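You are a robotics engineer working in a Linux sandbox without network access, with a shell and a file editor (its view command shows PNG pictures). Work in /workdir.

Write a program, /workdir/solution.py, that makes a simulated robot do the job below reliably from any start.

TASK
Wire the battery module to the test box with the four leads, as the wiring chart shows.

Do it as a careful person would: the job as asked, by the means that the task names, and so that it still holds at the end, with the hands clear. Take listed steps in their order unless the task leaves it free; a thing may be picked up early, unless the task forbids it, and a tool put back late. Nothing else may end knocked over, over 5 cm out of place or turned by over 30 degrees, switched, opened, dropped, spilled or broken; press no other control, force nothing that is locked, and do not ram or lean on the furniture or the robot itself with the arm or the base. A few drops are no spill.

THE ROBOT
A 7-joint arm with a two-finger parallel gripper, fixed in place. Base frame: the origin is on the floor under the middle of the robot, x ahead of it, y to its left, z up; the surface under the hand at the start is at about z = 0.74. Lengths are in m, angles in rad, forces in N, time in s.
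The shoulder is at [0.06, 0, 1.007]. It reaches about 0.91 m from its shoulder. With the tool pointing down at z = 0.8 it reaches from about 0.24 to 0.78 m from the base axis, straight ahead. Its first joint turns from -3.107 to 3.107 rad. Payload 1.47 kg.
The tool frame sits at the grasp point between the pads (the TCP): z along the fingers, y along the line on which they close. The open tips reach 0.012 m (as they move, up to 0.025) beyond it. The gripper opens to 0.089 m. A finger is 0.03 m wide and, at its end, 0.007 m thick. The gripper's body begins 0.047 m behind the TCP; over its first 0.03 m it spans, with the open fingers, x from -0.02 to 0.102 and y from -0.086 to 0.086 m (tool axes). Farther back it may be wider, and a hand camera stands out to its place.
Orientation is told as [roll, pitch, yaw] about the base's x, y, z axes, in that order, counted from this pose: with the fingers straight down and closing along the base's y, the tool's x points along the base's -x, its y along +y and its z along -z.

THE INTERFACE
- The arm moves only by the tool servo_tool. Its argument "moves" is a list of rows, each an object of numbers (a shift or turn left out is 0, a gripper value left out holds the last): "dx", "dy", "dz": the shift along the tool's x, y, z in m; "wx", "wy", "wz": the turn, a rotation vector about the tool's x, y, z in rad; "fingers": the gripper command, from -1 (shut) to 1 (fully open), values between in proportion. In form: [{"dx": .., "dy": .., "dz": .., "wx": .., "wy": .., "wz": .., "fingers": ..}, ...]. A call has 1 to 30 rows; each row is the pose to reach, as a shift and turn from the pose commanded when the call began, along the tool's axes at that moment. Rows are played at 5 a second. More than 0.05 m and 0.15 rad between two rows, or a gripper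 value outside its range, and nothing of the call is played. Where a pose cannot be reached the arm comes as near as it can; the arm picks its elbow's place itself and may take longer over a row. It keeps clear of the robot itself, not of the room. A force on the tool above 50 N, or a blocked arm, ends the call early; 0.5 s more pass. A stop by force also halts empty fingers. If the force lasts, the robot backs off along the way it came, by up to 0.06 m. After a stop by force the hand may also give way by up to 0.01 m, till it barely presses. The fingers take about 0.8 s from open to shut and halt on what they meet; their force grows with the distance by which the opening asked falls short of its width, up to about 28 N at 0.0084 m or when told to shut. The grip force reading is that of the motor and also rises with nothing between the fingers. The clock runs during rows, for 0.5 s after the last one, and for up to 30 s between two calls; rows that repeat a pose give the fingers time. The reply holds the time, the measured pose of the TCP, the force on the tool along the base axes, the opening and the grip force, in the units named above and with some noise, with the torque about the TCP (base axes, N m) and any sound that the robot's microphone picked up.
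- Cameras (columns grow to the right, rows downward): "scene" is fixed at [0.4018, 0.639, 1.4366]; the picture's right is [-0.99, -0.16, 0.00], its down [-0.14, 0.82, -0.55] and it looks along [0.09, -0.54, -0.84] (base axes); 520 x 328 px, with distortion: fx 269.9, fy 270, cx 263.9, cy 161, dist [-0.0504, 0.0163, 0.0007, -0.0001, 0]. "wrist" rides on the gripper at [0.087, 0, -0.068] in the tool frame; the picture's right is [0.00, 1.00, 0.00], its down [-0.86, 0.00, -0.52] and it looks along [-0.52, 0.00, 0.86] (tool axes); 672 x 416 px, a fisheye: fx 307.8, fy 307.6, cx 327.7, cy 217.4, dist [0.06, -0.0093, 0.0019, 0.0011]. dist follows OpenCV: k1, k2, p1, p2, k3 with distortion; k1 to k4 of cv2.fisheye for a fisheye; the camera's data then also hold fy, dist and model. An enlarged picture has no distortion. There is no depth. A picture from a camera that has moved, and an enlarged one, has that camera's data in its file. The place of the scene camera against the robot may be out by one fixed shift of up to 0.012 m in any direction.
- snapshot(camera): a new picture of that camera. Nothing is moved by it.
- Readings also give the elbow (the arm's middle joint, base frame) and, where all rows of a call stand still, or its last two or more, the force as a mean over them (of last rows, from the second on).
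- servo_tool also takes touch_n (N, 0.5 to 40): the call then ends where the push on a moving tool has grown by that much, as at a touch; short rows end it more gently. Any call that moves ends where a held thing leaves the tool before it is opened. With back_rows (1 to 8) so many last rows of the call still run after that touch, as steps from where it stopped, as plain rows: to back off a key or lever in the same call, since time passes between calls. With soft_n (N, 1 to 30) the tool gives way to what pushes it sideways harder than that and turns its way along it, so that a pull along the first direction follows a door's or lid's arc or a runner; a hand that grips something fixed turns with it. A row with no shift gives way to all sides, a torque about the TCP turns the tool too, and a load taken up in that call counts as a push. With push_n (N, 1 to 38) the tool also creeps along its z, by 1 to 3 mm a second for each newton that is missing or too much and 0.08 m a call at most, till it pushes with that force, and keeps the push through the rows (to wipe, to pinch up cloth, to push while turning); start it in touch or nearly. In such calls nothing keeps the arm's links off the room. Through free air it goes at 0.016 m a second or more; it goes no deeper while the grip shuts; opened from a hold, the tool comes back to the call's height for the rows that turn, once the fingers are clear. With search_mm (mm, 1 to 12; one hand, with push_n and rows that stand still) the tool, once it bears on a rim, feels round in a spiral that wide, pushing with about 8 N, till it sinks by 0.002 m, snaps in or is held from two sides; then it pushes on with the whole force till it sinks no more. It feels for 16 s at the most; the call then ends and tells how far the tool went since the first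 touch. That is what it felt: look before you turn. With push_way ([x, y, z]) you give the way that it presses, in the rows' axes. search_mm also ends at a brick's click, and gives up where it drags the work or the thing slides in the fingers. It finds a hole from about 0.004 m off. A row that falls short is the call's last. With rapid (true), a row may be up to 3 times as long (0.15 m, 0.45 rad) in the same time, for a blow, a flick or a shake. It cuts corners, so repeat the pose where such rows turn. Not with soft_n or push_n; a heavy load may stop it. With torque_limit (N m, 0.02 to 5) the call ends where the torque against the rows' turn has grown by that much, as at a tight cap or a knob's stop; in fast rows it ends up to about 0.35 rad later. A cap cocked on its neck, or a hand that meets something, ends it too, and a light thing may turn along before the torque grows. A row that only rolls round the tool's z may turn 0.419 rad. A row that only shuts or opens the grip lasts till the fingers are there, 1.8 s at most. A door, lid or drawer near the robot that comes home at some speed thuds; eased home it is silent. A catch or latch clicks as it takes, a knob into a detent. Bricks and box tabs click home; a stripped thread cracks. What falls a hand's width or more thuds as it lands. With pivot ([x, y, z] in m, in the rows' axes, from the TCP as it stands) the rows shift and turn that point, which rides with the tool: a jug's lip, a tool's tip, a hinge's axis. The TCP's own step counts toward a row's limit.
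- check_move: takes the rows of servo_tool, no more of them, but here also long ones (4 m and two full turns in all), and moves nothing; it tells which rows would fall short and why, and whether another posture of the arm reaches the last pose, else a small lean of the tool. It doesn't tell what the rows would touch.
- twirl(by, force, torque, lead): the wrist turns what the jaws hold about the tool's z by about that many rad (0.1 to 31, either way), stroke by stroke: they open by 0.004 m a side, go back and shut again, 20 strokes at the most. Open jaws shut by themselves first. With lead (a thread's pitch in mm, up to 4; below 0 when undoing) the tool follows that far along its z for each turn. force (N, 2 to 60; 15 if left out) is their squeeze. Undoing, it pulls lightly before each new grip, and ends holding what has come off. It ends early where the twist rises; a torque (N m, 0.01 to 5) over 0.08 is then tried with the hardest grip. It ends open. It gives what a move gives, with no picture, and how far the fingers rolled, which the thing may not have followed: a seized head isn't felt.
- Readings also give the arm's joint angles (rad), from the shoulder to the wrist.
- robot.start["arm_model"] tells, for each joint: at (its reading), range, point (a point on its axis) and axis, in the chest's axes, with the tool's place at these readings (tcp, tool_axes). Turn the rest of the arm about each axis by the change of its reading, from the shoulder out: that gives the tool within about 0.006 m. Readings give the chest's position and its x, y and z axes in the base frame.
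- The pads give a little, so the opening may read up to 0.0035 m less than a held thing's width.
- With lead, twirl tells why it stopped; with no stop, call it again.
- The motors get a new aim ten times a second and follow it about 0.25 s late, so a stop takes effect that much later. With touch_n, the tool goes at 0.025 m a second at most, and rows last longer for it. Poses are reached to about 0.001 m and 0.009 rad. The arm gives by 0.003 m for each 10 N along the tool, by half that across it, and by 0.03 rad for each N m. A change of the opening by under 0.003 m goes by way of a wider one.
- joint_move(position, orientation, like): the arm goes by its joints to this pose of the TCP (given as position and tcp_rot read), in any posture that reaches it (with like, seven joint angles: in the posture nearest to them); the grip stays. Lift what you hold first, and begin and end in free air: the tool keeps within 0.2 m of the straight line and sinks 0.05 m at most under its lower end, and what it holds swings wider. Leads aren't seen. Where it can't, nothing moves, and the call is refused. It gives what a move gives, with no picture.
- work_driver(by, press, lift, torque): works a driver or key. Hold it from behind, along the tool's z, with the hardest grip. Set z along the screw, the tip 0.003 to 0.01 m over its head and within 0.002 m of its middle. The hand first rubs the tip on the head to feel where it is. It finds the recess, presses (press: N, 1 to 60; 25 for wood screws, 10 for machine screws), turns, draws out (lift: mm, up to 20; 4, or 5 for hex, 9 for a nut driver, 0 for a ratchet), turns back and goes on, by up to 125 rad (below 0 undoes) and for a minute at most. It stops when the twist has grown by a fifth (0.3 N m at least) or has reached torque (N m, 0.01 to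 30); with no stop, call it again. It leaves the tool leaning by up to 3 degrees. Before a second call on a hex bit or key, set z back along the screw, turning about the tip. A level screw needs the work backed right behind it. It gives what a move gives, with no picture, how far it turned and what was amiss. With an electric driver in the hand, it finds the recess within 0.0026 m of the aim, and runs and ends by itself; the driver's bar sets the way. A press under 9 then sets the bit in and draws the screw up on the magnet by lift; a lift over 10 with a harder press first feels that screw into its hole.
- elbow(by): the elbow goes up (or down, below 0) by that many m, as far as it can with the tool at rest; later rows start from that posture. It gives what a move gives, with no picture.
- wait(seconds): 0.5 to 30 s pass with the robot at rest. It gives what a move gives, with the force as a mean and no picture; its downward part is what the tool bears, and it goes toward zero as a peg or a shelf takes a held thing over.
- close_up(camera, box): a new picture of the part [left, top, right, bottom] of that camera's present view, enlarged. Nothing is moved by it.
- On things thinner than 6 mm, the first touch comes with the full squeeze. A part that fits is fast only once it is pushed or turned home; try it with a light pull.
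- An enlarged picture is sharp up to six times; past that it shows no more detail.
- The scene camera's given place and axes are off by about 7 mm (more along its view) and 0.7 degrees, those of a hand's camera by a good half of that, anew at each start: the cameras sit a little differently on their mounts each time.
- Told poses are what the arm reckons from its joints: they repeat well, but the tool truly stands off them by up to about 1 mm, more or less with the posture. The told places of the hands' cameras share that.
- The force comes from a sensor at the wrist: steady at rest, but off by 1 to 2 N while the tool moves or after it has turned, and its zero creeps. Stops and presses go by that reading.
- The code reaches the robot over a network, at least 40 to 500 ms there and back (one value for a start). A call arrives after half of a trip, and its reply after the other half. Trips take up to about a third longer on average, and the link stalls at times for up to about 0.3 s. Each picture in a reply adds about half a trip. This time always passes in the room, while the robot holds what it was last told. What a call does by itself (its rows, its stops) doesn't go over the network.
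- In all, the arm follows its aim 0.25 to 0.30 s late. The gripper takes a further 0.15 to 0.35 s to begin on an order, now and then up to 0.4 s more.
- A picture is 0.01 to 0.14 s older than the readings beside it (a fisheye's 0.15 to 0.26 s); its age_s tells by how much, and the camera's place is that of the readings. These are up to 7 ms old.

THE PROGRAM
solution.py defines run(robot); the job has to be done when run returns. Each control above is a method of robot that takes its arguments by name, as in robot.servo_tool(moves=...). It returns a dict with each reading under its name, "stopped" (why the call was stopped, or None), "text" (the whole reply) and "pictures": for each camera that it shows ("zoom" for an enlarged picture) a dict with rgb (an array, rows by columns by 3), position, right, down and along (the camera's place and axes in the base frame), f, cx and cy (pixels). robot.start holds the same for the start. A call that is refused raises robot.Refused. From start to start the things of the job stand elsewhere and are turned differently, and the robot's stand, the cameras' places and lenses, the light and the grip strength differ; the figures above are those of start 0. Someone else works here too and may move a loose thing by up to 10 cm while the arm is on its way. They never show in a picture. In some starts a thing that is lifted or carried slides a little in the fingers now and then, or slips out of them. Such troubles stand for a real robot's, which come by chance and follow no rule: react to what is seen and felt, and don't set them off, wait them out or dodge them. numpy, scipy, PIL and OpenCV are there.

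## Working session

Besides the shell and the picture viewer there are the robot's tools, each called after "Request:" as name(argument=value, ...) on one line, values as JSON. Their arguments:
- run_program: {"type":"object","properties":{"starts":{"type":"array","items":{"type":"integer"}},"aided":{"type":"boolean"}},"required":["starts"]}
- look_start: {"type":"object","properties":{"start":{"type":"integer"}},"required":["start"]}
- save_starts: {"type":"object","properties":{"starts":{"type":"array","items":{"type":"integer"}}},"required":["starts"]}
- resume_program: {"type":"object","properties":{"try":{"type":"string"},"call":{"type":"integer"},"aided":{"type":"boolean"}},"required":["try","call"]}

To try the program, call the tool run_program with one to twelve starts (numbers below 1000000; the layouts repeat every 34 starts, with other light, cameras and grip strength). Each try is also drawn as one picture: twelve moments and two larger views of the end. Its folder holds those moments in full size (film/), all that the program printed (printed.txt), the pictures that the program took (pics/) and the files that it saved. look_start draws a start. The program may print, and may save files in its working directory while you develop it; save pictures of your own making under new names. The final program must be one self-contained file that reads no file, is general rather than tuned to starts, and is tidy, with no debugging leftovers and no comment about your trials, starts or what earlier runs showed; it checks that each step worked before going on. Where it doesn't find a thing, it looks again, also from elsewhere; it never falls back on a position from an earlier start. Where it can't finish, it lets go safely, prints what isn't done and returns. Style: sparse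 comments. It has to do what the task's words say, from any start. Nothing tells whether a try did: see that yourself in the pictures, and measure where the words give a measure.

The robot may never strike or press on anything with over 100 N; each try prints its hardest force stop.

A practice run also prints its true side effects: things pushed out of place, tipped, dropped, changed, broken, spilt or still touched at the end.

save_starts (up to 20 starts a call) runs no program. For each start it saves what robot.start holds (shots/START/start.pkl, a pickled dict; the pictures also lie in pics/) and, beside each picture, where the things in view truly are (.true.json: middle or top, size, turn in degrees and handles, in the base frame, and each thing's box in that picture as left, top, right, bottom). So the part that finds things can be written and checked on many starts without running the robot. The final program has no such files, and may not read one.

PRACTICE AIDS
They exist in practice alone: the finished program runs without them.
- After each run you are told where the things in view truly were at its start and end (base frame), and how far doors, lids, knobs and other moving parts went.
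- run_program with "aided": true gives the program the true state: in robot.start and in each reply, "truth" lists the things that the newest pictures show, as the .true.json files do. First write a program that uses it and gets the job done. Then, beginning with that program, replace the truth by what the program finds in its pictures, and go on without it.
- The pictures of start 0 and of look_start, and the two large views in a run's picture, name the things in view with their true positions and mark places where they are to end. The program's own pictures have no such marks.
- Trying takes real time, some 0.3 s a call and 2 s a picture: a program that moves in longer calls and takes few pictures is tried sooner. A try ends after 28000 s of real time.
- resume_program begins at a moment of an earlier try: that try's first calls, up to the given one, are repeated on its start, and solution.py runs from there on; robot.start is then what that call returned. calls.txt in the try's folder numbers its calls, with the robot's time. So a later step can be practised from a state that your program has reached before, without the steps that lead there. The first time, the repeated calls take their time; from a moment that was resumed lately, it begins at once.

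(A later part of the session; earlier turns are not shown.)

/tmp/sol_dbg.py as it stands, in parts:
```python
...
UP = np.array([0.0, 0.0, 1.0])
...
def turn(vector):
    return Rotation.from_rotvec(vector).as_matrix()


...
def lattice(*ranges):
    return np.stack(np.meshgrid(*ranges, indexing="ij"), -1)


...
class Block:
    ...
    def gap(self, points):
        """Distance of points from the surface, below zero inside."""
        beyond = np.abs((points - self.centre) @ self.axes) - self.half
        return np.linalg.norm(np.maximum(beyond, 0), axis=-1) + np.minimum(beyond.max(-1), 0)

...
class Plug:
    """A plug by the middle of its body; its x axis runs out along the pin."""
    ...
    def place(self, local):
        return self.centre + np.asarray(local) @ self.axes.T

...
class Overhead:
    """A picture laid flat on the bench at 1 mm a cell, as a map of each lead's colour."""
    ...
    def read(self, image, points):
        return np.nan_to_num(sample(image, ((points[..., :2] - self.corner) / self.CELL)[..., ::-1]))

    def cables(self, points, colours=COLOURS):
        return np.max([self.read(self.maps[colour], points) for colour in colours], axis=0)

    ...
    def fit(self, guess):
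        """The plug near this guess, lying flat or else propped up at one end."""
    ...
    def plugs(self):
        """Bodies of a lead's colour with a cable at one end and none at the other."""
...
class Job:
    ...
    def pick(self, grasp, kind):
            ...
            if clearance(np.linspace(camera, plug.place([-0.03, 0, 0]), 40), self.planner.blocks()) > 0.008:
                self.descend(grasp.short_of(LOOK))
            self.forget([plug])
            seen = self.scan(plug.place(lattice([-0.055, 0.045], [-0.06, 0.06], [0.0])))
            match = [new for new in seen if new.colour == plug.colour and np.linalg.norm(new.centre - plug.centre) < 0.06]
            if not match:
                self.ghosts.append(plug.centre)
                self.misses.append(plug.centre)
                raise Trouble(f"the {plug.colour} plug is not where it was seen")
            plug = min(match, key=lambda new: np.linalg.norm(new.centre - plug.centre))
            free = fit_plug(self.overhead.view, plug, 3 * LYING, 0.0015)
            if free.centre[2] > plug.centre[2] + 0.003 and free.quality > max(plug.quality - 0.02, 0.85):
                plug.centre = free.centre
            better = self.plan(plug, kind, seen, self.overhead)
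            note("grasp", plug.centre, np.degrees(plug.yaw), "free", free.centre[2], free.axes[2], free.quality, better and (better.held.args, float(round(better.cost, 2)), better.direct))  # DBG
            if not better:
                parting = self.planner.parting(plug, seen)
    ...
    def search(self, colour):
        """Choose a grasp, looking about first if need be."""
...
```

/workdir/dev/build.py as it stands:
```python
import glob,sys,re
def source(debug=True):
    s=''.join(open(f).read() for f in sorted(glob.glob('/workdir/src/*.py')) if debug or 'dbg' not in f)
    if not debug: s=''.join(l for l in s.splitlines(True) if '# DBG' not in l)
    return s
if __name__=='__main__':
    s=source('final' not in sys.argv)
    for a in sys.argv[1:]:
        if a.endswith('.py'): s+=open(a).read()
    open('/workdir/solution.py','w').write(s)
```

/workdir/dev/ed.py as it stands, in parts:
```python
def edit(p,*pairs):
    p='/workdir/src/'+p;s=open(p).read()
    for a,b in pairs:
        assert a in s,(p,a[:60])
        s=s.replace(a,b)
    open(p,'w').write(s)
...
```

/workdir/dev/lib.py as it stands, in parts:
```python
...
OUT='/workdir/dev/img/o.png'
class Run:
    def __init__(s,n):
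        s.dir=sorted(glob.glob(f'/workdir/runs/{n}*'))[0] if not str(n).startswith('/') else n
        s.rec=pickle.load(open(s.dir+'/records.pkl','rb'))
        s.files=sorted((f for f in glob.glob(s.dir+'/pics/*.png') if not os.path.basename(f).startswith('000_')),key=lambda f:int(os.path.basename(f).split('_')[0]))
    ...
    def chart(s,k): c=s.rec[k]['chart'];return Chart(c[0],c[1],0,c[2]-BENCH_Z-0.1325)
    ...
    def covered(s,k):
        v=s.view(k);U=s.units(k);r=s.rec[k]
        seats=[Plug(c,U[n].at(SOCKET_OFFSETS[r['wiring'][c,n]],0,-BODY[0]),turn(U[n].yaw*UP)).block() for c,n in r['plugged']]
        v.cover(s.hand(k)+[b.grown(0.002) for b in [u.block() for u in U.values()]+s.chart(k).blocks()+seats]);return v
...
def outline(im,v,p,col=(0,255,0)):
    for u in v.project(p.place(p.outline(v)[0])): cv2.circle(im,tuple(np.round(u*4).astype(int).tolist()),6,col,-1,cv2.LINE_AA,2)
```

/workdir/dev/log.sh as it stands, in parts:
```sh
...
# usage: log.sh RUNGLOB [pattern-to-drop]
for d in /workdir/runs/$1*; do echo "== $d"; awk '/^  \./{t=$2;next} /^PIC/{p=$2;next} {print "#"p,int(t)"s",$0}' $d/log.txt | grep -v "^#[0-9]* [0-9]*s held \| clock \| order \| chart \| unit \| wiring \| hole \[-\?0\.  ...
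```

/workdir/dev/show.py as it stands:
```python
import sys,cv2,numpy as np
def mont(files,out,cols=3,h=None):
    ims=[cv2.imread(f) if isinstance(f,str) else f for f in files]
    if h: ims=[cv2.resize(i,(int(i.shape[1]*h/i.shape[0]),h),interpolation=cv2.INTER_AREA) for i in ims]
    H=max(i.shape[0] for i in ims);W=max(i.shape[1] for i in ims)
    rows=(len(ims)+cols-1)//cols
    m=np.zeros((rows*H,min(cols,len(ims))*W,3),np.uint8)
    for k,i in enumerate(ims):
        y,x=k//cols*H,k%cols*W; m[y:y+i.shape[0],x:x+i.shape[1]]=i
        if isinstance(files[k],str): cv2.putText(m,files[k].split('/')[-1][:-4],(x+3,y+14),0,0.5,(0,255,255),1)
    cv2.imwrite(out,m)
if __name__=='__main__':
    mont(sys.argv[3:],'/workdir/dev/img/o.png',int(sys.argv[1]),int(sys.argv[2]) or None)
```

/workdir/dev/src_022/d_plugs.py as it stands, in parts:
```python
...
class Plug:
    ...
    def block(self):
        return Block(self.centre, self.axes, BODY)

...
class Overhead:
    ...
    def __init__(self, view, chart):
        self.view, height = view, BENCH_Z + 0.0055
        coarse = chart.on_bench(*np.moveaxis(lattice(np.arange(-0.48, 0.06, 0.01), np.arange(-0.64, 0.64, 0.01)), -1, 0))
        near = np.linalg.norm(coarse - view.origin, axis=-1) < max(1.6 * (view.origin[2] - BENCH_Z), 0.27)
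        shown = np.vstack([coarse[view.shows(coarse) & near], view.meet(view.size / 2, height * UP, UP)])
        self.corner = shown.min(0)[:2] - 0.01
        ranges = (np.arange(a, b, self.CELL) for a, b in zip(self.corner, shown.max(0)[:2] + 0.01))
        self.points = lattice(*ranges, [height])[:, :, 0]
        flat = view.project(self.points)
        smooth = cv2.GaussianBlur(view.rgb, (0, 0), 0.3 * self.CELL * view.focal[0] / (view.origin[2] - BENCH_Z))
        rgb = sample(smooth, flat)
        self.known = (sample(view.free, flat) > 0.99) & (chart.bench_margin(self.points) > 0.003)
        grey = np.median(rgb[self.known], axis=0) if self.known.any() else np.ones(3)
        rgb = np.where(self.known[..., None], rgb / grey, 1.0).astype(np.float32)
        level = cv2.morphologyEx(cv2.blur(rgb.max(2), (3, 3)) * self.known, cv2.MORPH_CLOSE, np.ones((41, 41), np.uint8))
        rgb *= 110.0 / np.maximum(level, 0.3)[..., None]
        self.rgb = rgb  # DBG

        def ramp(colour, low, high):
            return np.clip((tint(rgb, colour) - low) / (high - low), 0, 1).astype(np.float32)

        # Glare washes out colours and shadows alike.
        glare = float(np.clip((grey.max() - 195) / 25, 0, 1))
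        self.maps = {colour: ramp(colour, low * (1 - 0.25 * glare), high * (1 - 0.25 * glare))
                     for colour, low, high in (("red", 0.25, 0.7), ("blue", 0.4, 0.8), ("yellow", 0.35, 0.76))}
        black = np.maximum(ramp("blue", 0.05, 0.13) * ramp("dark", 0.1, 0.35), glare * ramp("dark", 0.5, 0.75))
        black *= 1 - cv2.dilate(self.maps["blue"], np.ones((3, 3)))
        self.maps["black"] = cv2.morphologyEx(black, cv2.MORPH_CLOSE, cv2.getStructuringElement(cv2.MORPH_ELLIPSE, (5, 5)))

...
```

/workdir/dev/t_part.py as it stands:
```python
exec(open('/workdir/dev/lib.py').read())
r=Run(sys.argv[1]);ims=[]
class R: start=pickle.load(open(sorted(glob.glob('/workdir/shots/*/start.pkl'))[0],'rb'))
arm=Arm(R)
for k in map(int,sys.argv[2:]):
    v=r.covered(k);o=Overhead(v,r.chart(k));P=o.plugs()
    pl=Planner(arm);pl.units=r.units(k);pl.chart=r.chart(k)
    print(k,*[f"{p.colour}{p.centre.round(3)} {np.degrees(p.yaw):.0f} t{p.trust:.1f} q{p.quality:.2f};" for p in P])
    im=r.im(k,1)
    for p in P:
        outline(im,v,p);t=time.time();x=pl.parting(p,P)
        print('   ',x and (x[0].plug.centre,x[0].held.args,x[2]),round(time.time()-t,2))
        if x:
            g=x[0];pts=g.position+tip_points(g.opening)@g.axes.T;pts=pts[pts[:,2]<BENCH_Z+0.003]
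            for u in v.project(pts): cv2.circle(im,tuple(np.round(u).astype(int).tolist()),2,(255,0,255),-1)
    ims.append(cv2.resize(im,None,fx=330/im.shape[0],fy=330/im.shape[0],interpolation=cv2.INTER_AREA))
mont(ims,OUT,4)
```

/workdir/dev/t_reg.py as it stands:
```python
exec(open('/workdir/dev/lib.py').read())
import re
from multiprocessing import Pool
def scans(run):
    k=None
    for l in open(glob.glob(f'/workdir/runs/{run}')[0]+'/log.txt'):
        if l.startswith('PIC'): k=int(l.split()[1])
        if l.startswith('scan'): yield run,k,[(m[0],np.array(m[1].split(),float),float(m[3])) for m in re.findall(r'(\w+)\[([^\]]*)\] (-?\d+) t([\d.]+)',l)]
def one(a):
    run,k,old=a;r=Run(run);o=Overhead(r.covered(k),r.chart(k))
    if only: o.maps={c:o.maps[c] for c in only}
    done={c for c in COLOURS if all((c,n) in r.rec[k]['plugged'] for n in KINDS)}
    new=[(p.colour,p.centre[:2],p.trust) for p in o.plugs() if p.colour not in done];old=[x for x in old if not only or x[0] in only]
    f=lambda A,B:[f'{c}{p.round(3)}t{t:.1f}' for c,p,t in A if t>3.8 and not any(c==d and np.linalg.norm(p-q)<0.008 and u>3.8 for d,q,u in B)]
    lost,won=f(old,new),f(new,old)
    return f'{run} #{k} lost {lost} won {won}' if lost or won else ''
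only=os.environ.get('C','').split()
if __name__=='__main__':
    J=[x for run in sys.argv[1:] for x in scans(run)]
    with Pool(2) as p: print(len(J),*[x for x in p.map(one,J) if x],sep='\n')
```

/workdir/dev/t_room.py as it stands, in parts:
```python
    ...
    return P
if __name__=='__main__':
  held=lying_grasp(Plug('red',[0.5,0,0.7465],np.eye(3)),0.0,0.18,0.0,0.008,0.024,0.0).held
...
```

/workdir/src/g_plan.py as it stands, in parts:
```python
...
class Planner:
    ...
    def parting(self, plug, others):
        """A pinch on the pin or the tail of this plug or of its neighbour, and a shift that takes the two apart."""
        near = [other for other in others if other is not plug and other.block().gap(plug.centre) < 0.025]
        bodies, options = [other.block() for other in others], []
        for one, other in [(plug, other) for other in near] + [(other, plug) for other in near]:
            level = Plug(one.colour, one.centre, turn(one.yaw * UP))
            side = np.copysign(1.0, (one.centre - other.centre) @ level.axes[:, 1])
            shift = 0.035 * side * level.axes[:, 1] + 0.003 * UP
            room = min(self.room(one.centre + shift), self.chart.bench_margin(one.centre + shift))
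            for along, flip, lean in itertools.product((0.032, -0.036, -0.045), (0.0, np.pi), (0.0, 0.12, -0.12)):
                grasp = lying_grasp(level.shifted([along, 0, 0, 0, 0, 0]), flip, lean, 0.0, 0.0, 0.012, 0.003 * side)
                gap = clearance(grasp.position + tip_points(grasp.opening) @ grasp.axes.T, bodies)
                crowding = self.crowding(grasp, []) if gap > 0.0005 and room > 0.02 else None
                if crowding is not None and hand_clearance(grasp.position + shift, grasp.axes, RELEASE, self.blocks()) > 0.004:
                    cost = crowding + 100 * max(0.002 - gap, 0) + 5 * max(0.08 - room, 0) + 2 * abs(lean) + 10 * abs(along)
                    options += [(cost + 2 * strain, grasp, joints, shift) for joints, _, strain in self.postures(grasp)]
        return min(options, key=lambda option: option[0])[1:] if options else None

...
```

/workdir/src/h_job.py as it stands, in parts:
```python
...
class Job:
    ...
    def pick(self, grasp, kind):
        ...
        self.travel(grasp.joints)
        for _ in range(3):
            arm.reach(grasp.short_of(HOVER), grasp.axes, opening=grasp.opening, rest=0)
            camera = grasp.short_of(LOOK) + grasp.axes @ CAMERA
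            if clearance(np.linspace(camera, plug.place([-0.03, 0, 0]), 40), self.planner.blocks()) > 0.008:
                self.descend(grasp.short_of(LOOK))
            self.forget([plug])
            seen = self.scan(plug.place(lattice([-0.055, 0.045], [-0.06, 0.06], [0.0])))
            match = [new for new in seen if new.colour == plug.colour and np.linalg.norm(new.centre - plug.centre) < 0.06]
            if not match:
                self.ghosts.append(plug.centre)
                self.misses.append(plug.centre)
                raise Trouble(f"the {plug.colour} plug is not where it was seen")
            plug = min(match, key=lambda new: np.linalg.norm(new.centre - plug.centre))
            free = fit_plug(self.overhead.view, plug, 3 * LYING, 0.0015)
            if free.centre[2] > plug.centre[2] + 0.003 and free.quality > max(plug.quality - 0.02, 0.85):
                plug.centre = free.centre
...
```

View /workdir/dev/img/o.png

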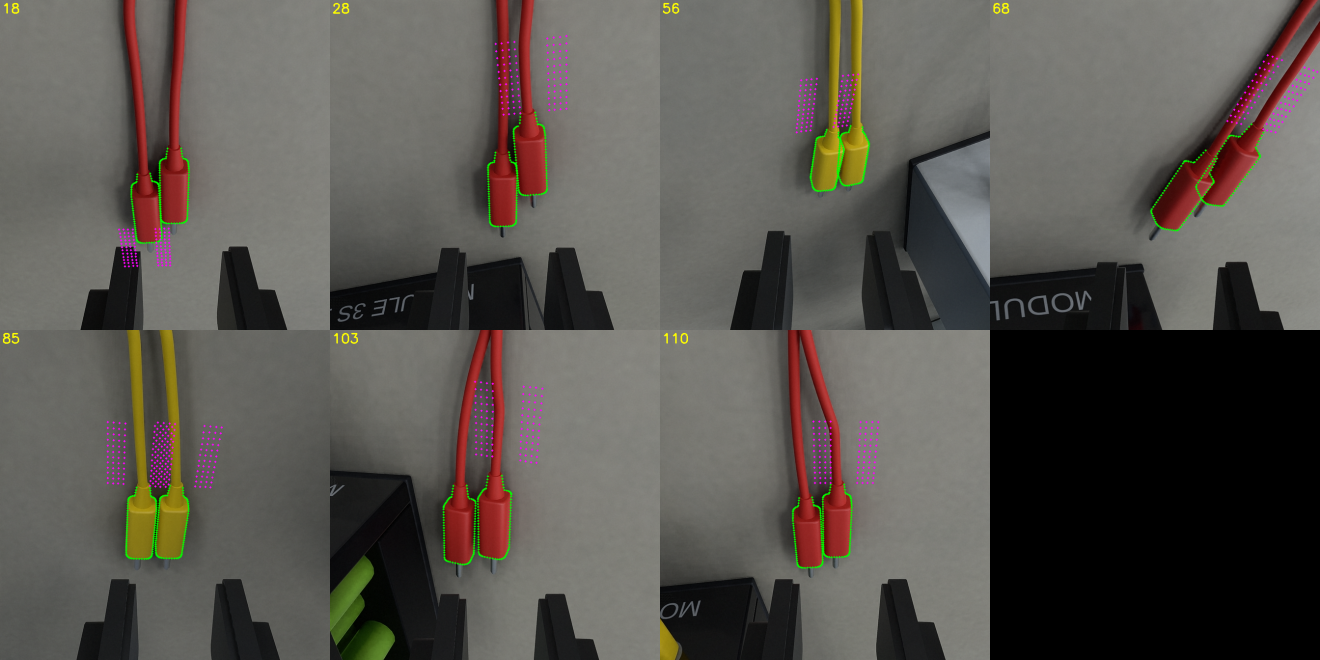

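```bash
cd /workdir; cat > /tmp/e1.py <<'EOF'
exec(open('/workdir/dev/ed.py').read())
edit('g_plan.py', ("+ 2 * abs(lean) + 10 * abs(along)", "+ 2 * abs(lean) + 8 * (0.032 - along)"))
EOF
python3 /tmp/e1.py; python3 dev/t_part.py 022_start229 28 103 110; python3 dev/t_det.py 022_start225 50 58 60 61; cp dev/img/o.png /tmp/a.png;  python3 dev/t_det.py 022_start107 15 17 19 20; python3 -c "
import cv2,numpy as np
a=cv2.imread('/tmp/a.png');b=cv2.imread('/workdir/dev/img/o.png');w=max(a.shape[1],b.shape[1])
p=lambda x:np.pad(x,((0,0),(0,w-x.shape[1]),(0,0)))
cv2.imwrite('/workdir/dev/img/o.png',np.vstack([p(a),p(b)]))"
```

```text
28 red[0.549 0.228 0.746] 3 t4.3 q0.96; red[0.568 0.215 0.746] -2 t4.3 q0.94;
    (array([0.5133, 0.2261, 0.7465]), (0.0, 0.0, 0.0, 0.0, 0.012, np.float64(0.003)), array([-0.002 ,  0.0349,  0.003 ])) 0.38
    (array([0.5133, 0.2261, 0.7465]), (0.0, 0.0, 0.0, 0.0, 0.012, np.float64(0.003)), array([-0.002 ,  0.0349,  0.003 ])) 0.32
103 red[0.64  0.252 0.746] 4 t4.6 q1.00; red[0.631 0.268 0.746] 7 t4.6 q1.00;
    (array([0.586 , 0.2619, 0.7465]), (0.0, 0.0, 0.0, 0.0, 0.012, np.float64(0.003)), array([-0.0043,  0.0347,  0.003 ])) 0.18
    (array([0.586 , 0.2619, 0.7465]), (0.0, 0.0, 0.0, 0.0, 0.012, np.float64(0.003)), array([-0.0043,  0.0347,  0.003 ])) 0.17
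110 red[0.575 0.266 0.746] 4 t4.4 q1.00; red[0.583 0.253 0.746] 5 t4.0 q0.85;
    (array([0.5391, 0.2635, 0.7465]), (0.0, 0.0, 0.0, 0.0, 0.012, np.float64(0.003)), array([-0.0024,  0.0349,  0.003 ])) 0.36
    (array([0.5391, 0.2635, 0.7465]), (0.0, 0.0, 0.0, 0.0, 0.012, np.float64(0.003)), array([-0.0024,  0.0349,  0.003 ])) 0.31
50 0.0 1.1
58 0.0 2.5
60 0.1 3.4
61 0.4 2.6 yellow[0.517 0.315 0.746] 64 t4.7 q1.00;
15 0.1 1.1
17 0.0 0.0
19 0.1 0.0
20 0.2 3.9 red[0.601 0.375 0.749] -2 t4.4 q0.98; red[0.617 0.411 0.751] 4 t4.2 q0.92; black[0.458 0.281 0.747] 47 t4.4 q0.93;
```

View /workdir/dev/img/o.png

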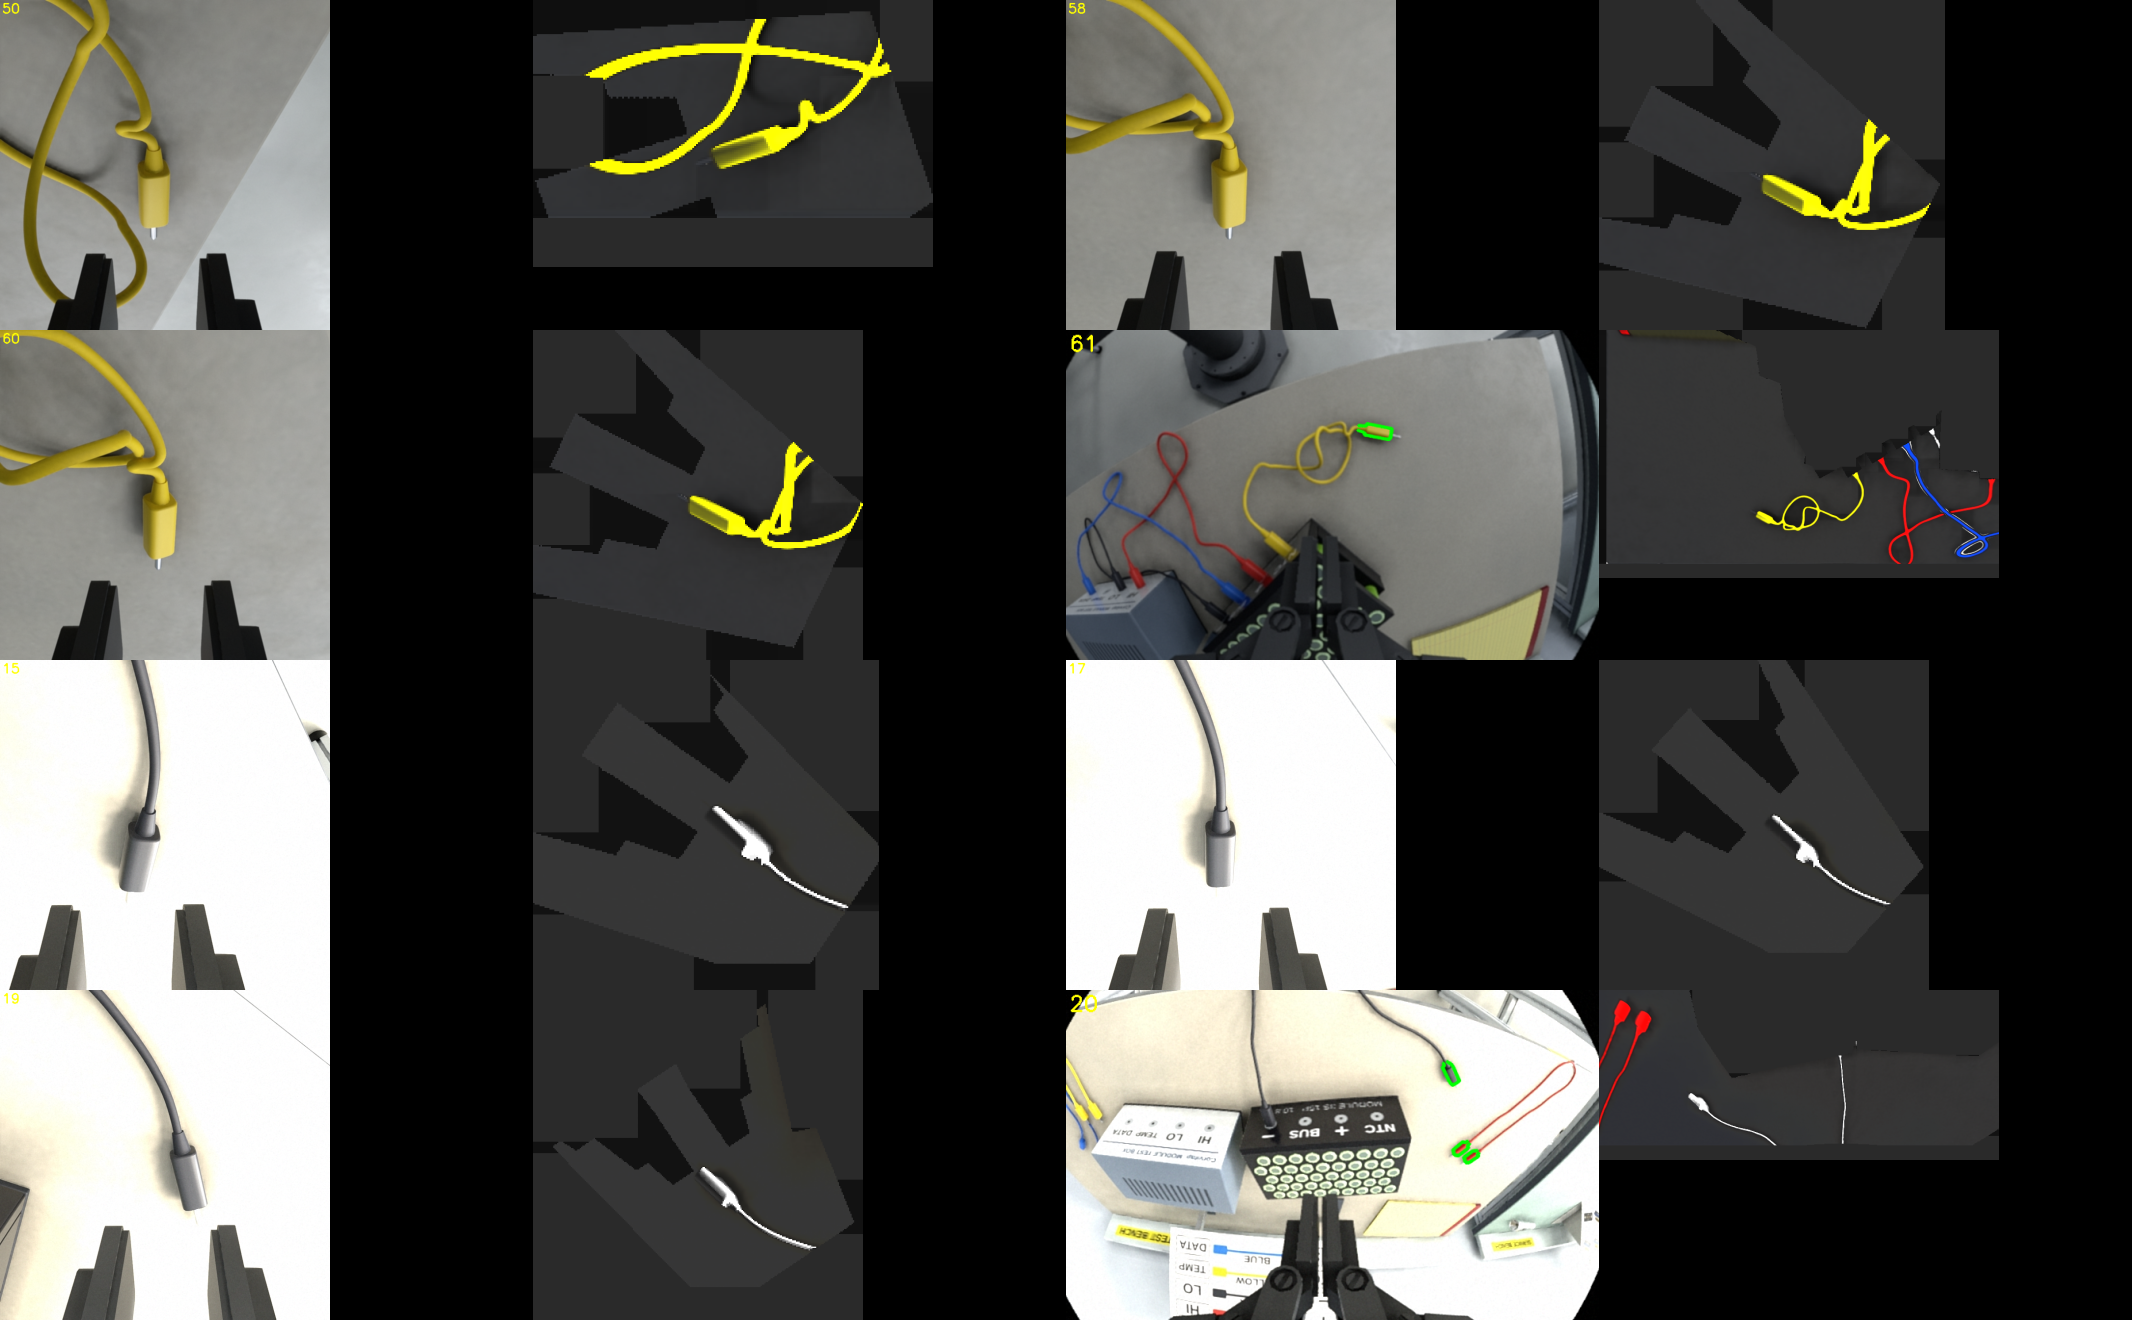

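```bash
cd /workdir; cat > dev/t_prior.py <<'EOF'
exec(open('/workdir/dev/lib.py').read())
import re
from multiprocessing import Pool
def cases(d):
    k=None;last={};ch=None;out=[];scans=[]
    for l in open(d+'/log.txt'):
        if l.startswith('PIC'): k=int(l.split()[1])
        if l.startswith('scan'): scans.append((k,[(m[0],np.array(m[1].split(),float),float(m[2])) for m in re.findall(r'(\w+)\[([^\]]*)\] (-?\d+) t([\d.]+)',l) and re.findall(r'(\w+)\[([^\]]*)\] (-?\d+) t',l)]))
        if l.startswith('CHOICE'): ch=l.split()[1],np.array(re.search(r'\[([^\]]*)\]',l)[1].split(),float)
        if 'not where it was seen' in l:
            c,p=ch
            prev=[x for kk,S in scans[:-1] for x in S if x[0]==c and np.linalg.norm(x[1]-p[:2])<0.0015]
            if prev: out.append((d,k,c,p,prev[-1][2]))
    return out
def one(a):
    d,k,c,p,yaw=a;r=Run(d);v=r.covered(k);o=Overhead(v,r.chart(k))
    g=Plug(c,p,turn(np.radians(yaw)*UP));f=o.fit(g)
    found=[x for x in o.plugs() if x.colour==c]
    fill=o.cables(f.place(lattice([-0.012,-0.006,0,0.006,0.012],[-0.004,0,0.004],[0.0])),[c]).mean()
    im=r.im(k,1);outline(im,v,f);im=cv2.resize(im,(200,200),interpolation=cv2.INTER_AREA)
    cv2.putText(im,f'{d[-7:]} q{f.quality:.2f} f{fill:.2f} {len(found)}',(2,192),0,0.45,(255,0,255),1)
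    return f'{d[-12:]} #{k} {c} q{f.quality:.2f} fill{fill:.2f} d{np.linalg.norm((f.centre-p)[:2])*1000:.0f} found{len(found)}',im
if __name__=='__main__':
    J=[x for pat in sys.argv[1:] for d in sorted(glob.glob('/workdir/runs/'+pat)) if os.path.exists(d+'/records.pkl') for x in cases(d)]
    with Pool(2) as p: R=p.map(one,J)
    print(*[x[0] for x in R],sep='\n');mont([x[1] for x in R],OUT,8)
EOF
python3 dev/t_prior.py '020*' '021*' '022*'
```

```text
020_start106 #16 black q0.00 fill0.00 d0 found0
020_start108 #44 black q0.99 fill1.00 d1 found2
020_start108 #83 black q0.99 fill1.00 d1 found2
020_start108 #91 black q0.00 fill0.00 d5 found0
020_start114 #41 yellow q0.00 fill0.00 d0 found1
020_start117 #19 red q0.00 fill0.00 d0 found1
020_start118 #19 red q0.00 fill0.00 d0 found0
020_start118 #27 yellow q0.00 fill0.00 d0 found0
020_start118 #43 yellow q0.00 fill0.00 d0 found0
021_start125 #21 black q0.83 fill0.63 d4 found0
021_start125 #35 yellow q0.24 fill0.36 d1 found0
021_start127 #17 red q0.00 fill0.00 d0 found1
021_start129 #36 yellow q0.00 fill0.00 d0 found0
021_start140 #16 black q0.00 fill0.00 d0 found0
021_start140 #20 black q0.93 fill0.71 d1 found1
022_start107 #15 black q0.22 fill0.58 d6 found0
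022_start107 #17 black q0.75 fill0.45 d2 found0
022_start107 #19 black q0.20 fill0.60 d5 found0
022_start206 #29 blue q0.27 fill0.50 d9 found0
022_start206 #32 blue q0.27 fill0.20 d4 found0
022_start206 #34 blue q0.65 fill0.46 d9 found0
022_start208 #16 black q0.00 fill0.00 d0 found0
022_start210 #41 black q0.00 fill0.00 d2 found0
022_start220 #31 yellow q0.00 fill0.00 d0 found0
022_start225 #50 yellow q0.95 fill0.67 d2 found0
022_start225 #58 yellow q0.93 fill0.73 d2 found0
022_start225 #60 yellow q0.96 fill0.73 d2 found0
022_start229 #17 red q0.00 fill0.00 d0 found1
022_start229 #67 red q0.33 fill0.33 d2 found0
022_start229 #84 yellow q0.50 fill0.66 d7 found1
022_start234 #14 red q0.00 fill0.00 d0 found0
```

View /workdir/dev/img/o.png

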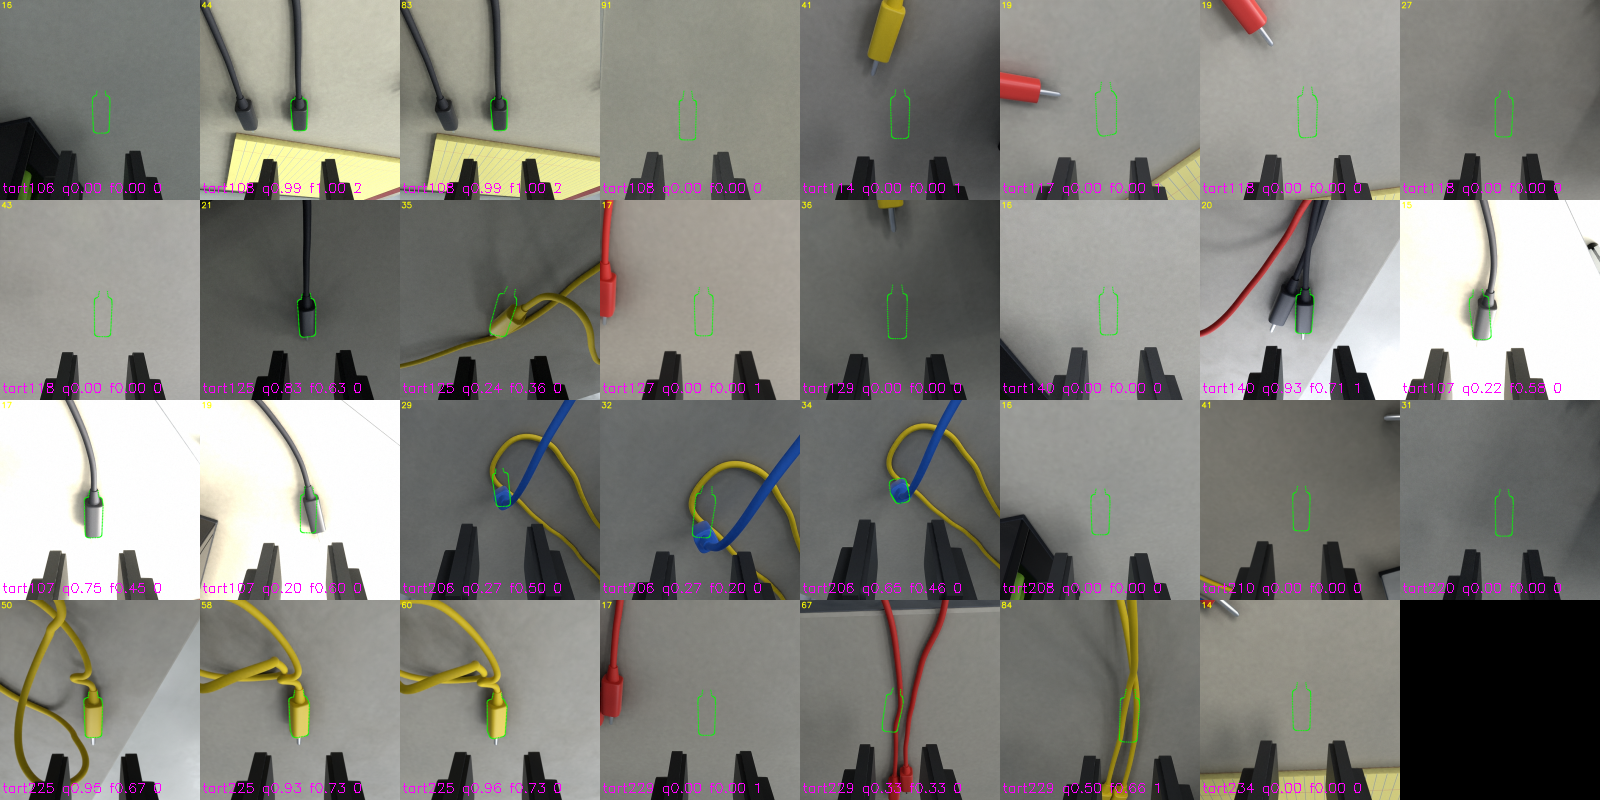

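```bash
cd /workdir; cat > /tmp/e1.py <<'EOF'
exec(open('/workdir/dev/ed.py').read())
edit('h_job.py', ('''            match = [new for new in seen if new.colour == plug.colour''', '''            if all(new.block().gap(plug.centre) > 0.003 for new in seen):
                # A glossy plug can lose its colour from close by, but not its outline.
                seen += [fit for fit in [self.overhead.fit(plug)] if fit.quality > 0.72]
            match = [new for new in seen if new.colour == plug.colour'''))
edit('d_plugs.py', ('glare * ramp("dark", 0.5, 0.75)', 'glare * ramp("dark", 0.32, 0.55)'))
EOF
python3 /tmp/e1.py; C=black python3 dev/t_reg.py 022_start107; python3 dev/t_det.py 022_start107 15 17 19 20 12 13
```

```text
23
022_start107 #14 lost ['black[0.458 0.276]t4.2'] won ['black[0.457 0.267]t4.1']
022_start107 #16 lost ['black[0.457 0.283]t4.5'] won []
022_start107 #18 lost [] won ['black[0.46  0.275]t4.0']
022_start107 #19 lost [] won ['black[0.459 0.284]t4.4']
15 0.0 0.5
17 0.0 0.7 black[0.459 0.284 0.746] 47 t3.4 q0.75;
19 0.0 0.1 black[0.459 0.284 0.746] 47 t4.4 q0.96;
20 0.1 1.7 red[0.601 0.375 0.749] -2 t4.4 q0.98; red[0.617 0.411 0.751] 4 t4.2 q0.92; black[0.458 0.281 0.747] 46 t4.3 q0.93;
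12 0.0 1.4 black[0.737 0.337 0.746] -22 t4.8 q1.00; black[0.753 0.378 0.746] -22 t4.2 q0.78;
13 0.0 0.0
```

View /workdir/dev/img/o.png

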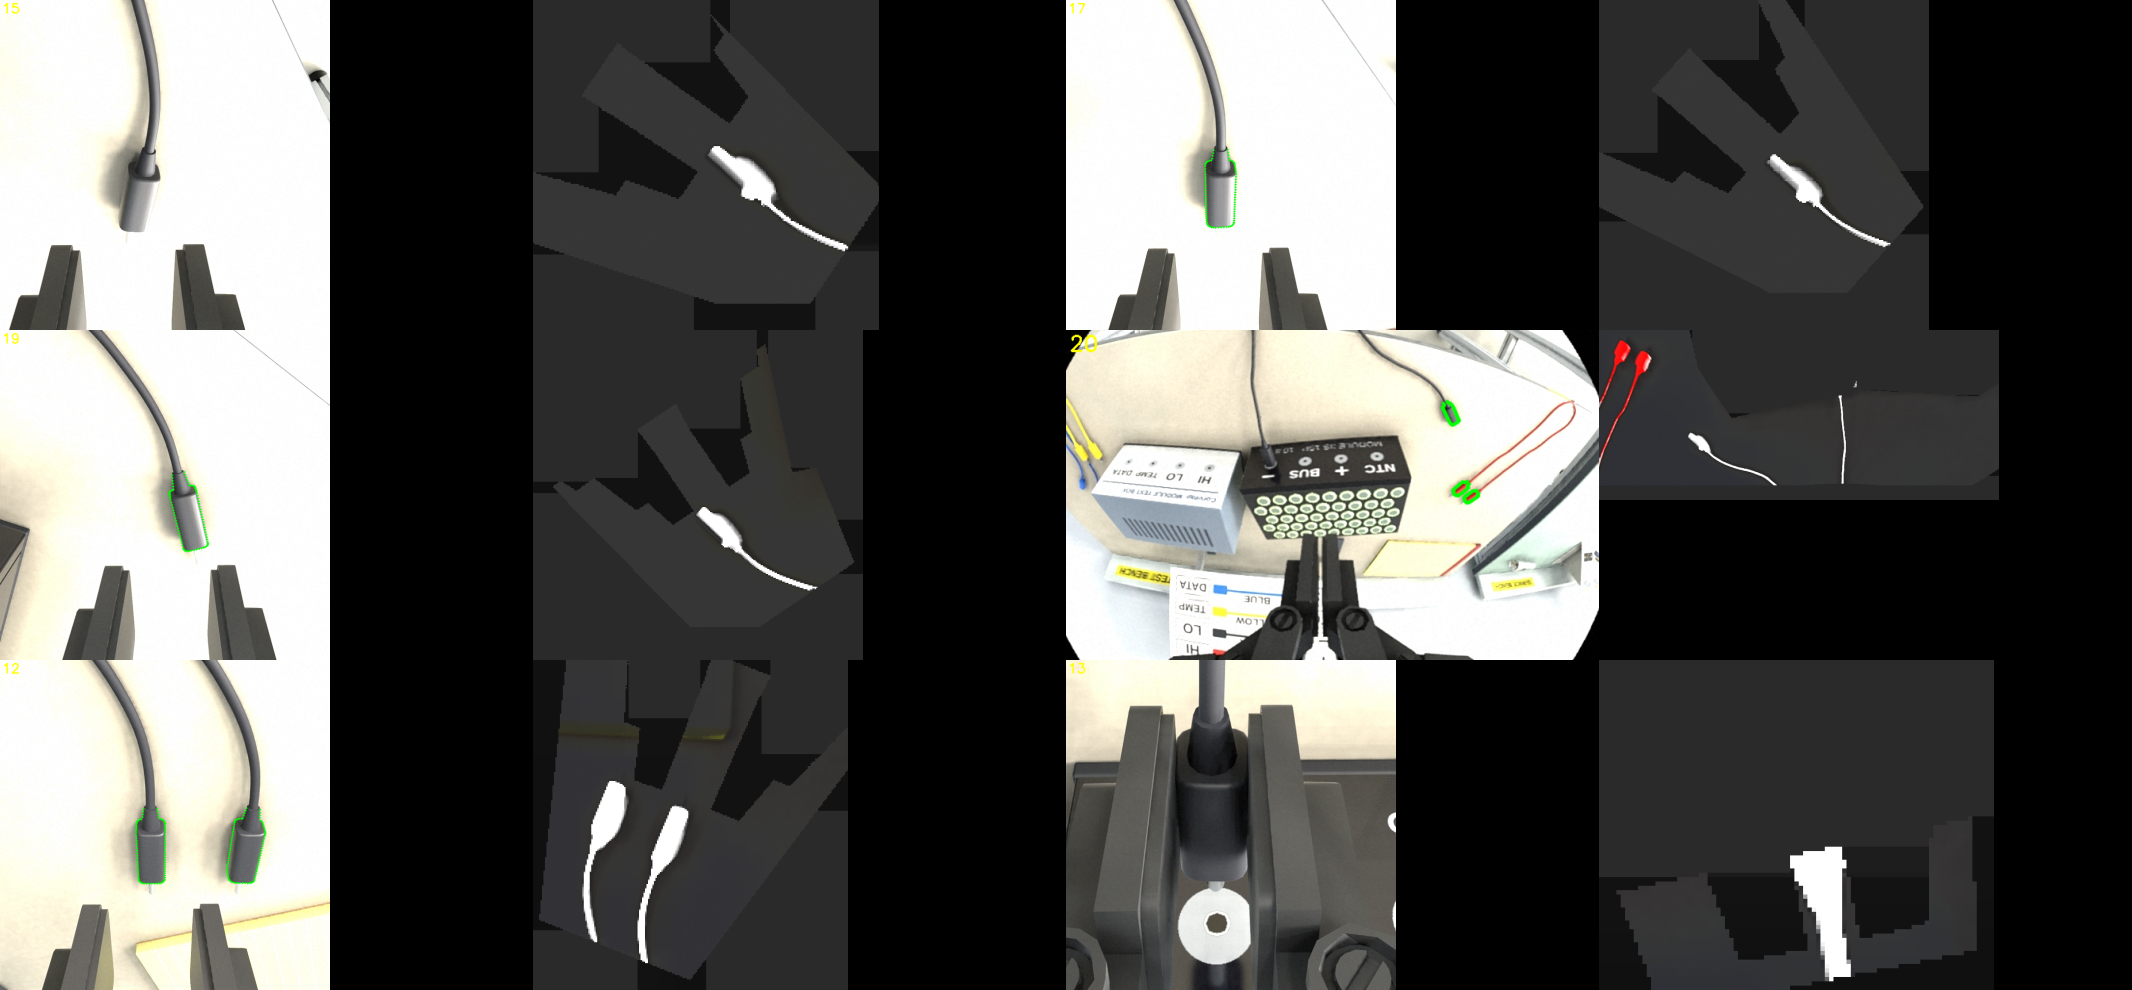

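```bash
cd /workdir; cat > /tmp/e1.py <<'EOF'
exec(open('/workdir/dev/ed.py').read())
edit('d_plugs.py', ('''        black = np.maximum(ramp("blue", 0.05, 0.13) * ramp("dark", 0.1, 0.35), glare * ramp("dark", 0.32, 0.55))
''','''        black = np.maximum(ramp("blue", 0.05 - 0.08 * glare, 0.13 - 0.12 * glare) * ramp("dark", 0.1, 0.35), glare * ramp("dark", 0.5, 0.75))
'''))
EOF
python3 /tmp/e1.py; C=black python3 dev/t_reg.py 022_start107; python3 dev/t_det.py 022_start107 15 17 19 14 16 18; python3 -c "
import cv2
a=cv2.imread('/workdir/dev/img/o.png');cv2.imwrite('/workdir/dev/img/o.png',cv2.resize(a,None,fx=.6,fy=.6,interpolation=cv2.INTER_AREA))"
```

```text
23
022_start107 #9 lost [] won ['black[0.738 0.34 ]t4.0', 'black[0.754 0.381]t4.1']
022_start107 #16 lost ['black[0.457 0.283]t4.5'] won []
022_start107 #17 lost [] won ['black[0.459 0.284]t4.0']
022_start107 #18 lost [] won ['black[0.458 0.283]t4.3']
022_start107 #19 lost [] won ['black[0.459 0.284]t4.4']
15 0.0 2.3 black[0.459 0.285 0.746] 48 t3.6 q0.67;
17 0.1 1.8 black[0.459 0.284 0.746] 47 t4.0 q0.75;
19 0.1 0.1 black[0.459 0.284 0.746] 47 t4.4 q0.96;
14 0.4 8.8 red[0.602 0.378 0.746] -27 t4.1 q0.79; blue[ 0.69  -0.398  0.747] -41 t4.7 q1.00; yellow[ 0.568 -0.359  0.746] -2 t4.4 q0.98; yellow[ 0.564 -0.315  0.746] 1 t4.2 q0.99; black[0.458 0.275 0.752] 56 t3.9 q0.87;
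16 0.3 5.5 red[0.622 0.42  0.746] -28 t4.6 q0.91; red[0.603 0.381 0.747] -20 t4.7 q0.98;
18 0.3 2.6 red[0.622 0.42  0.747] -19 t4.6 q0.92; red[0.603 0.381 0.747] -20 t4.7 q0.95; black[0.458 0.283 0.746] 48 t4.3 q0.83;
```

View /workdir/dev/img/o.png

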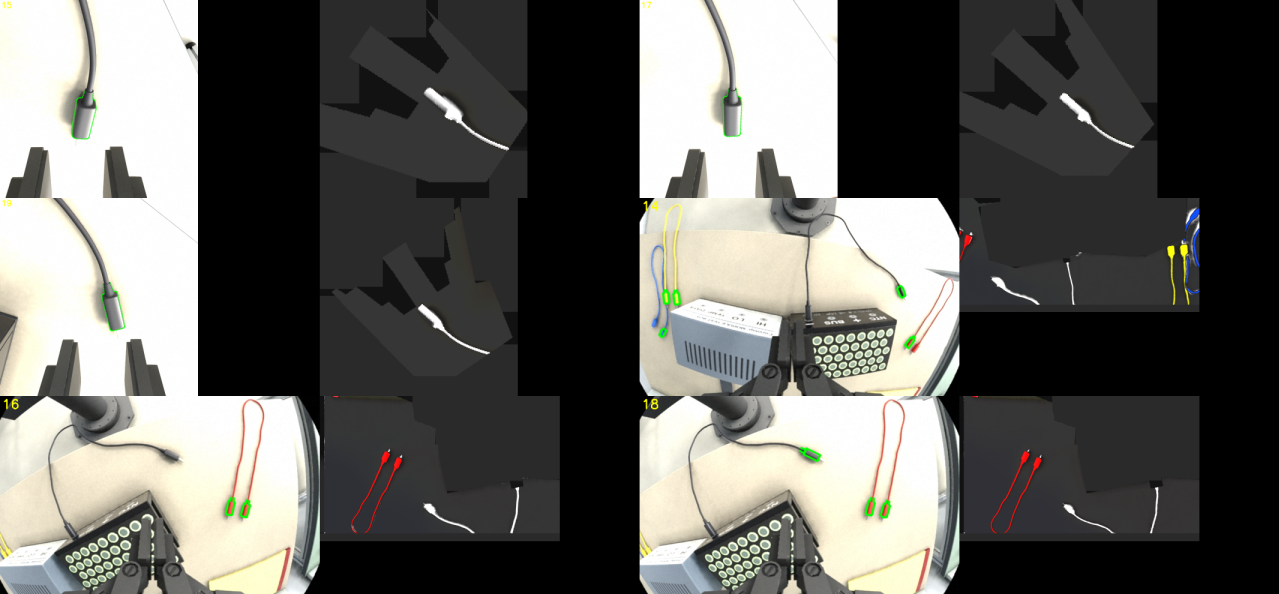

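```bash
cd /workdir; python3 dev/build.py; cp -r src dev/src_025; python3 -c "import solution"
```

```text
(no output)
```

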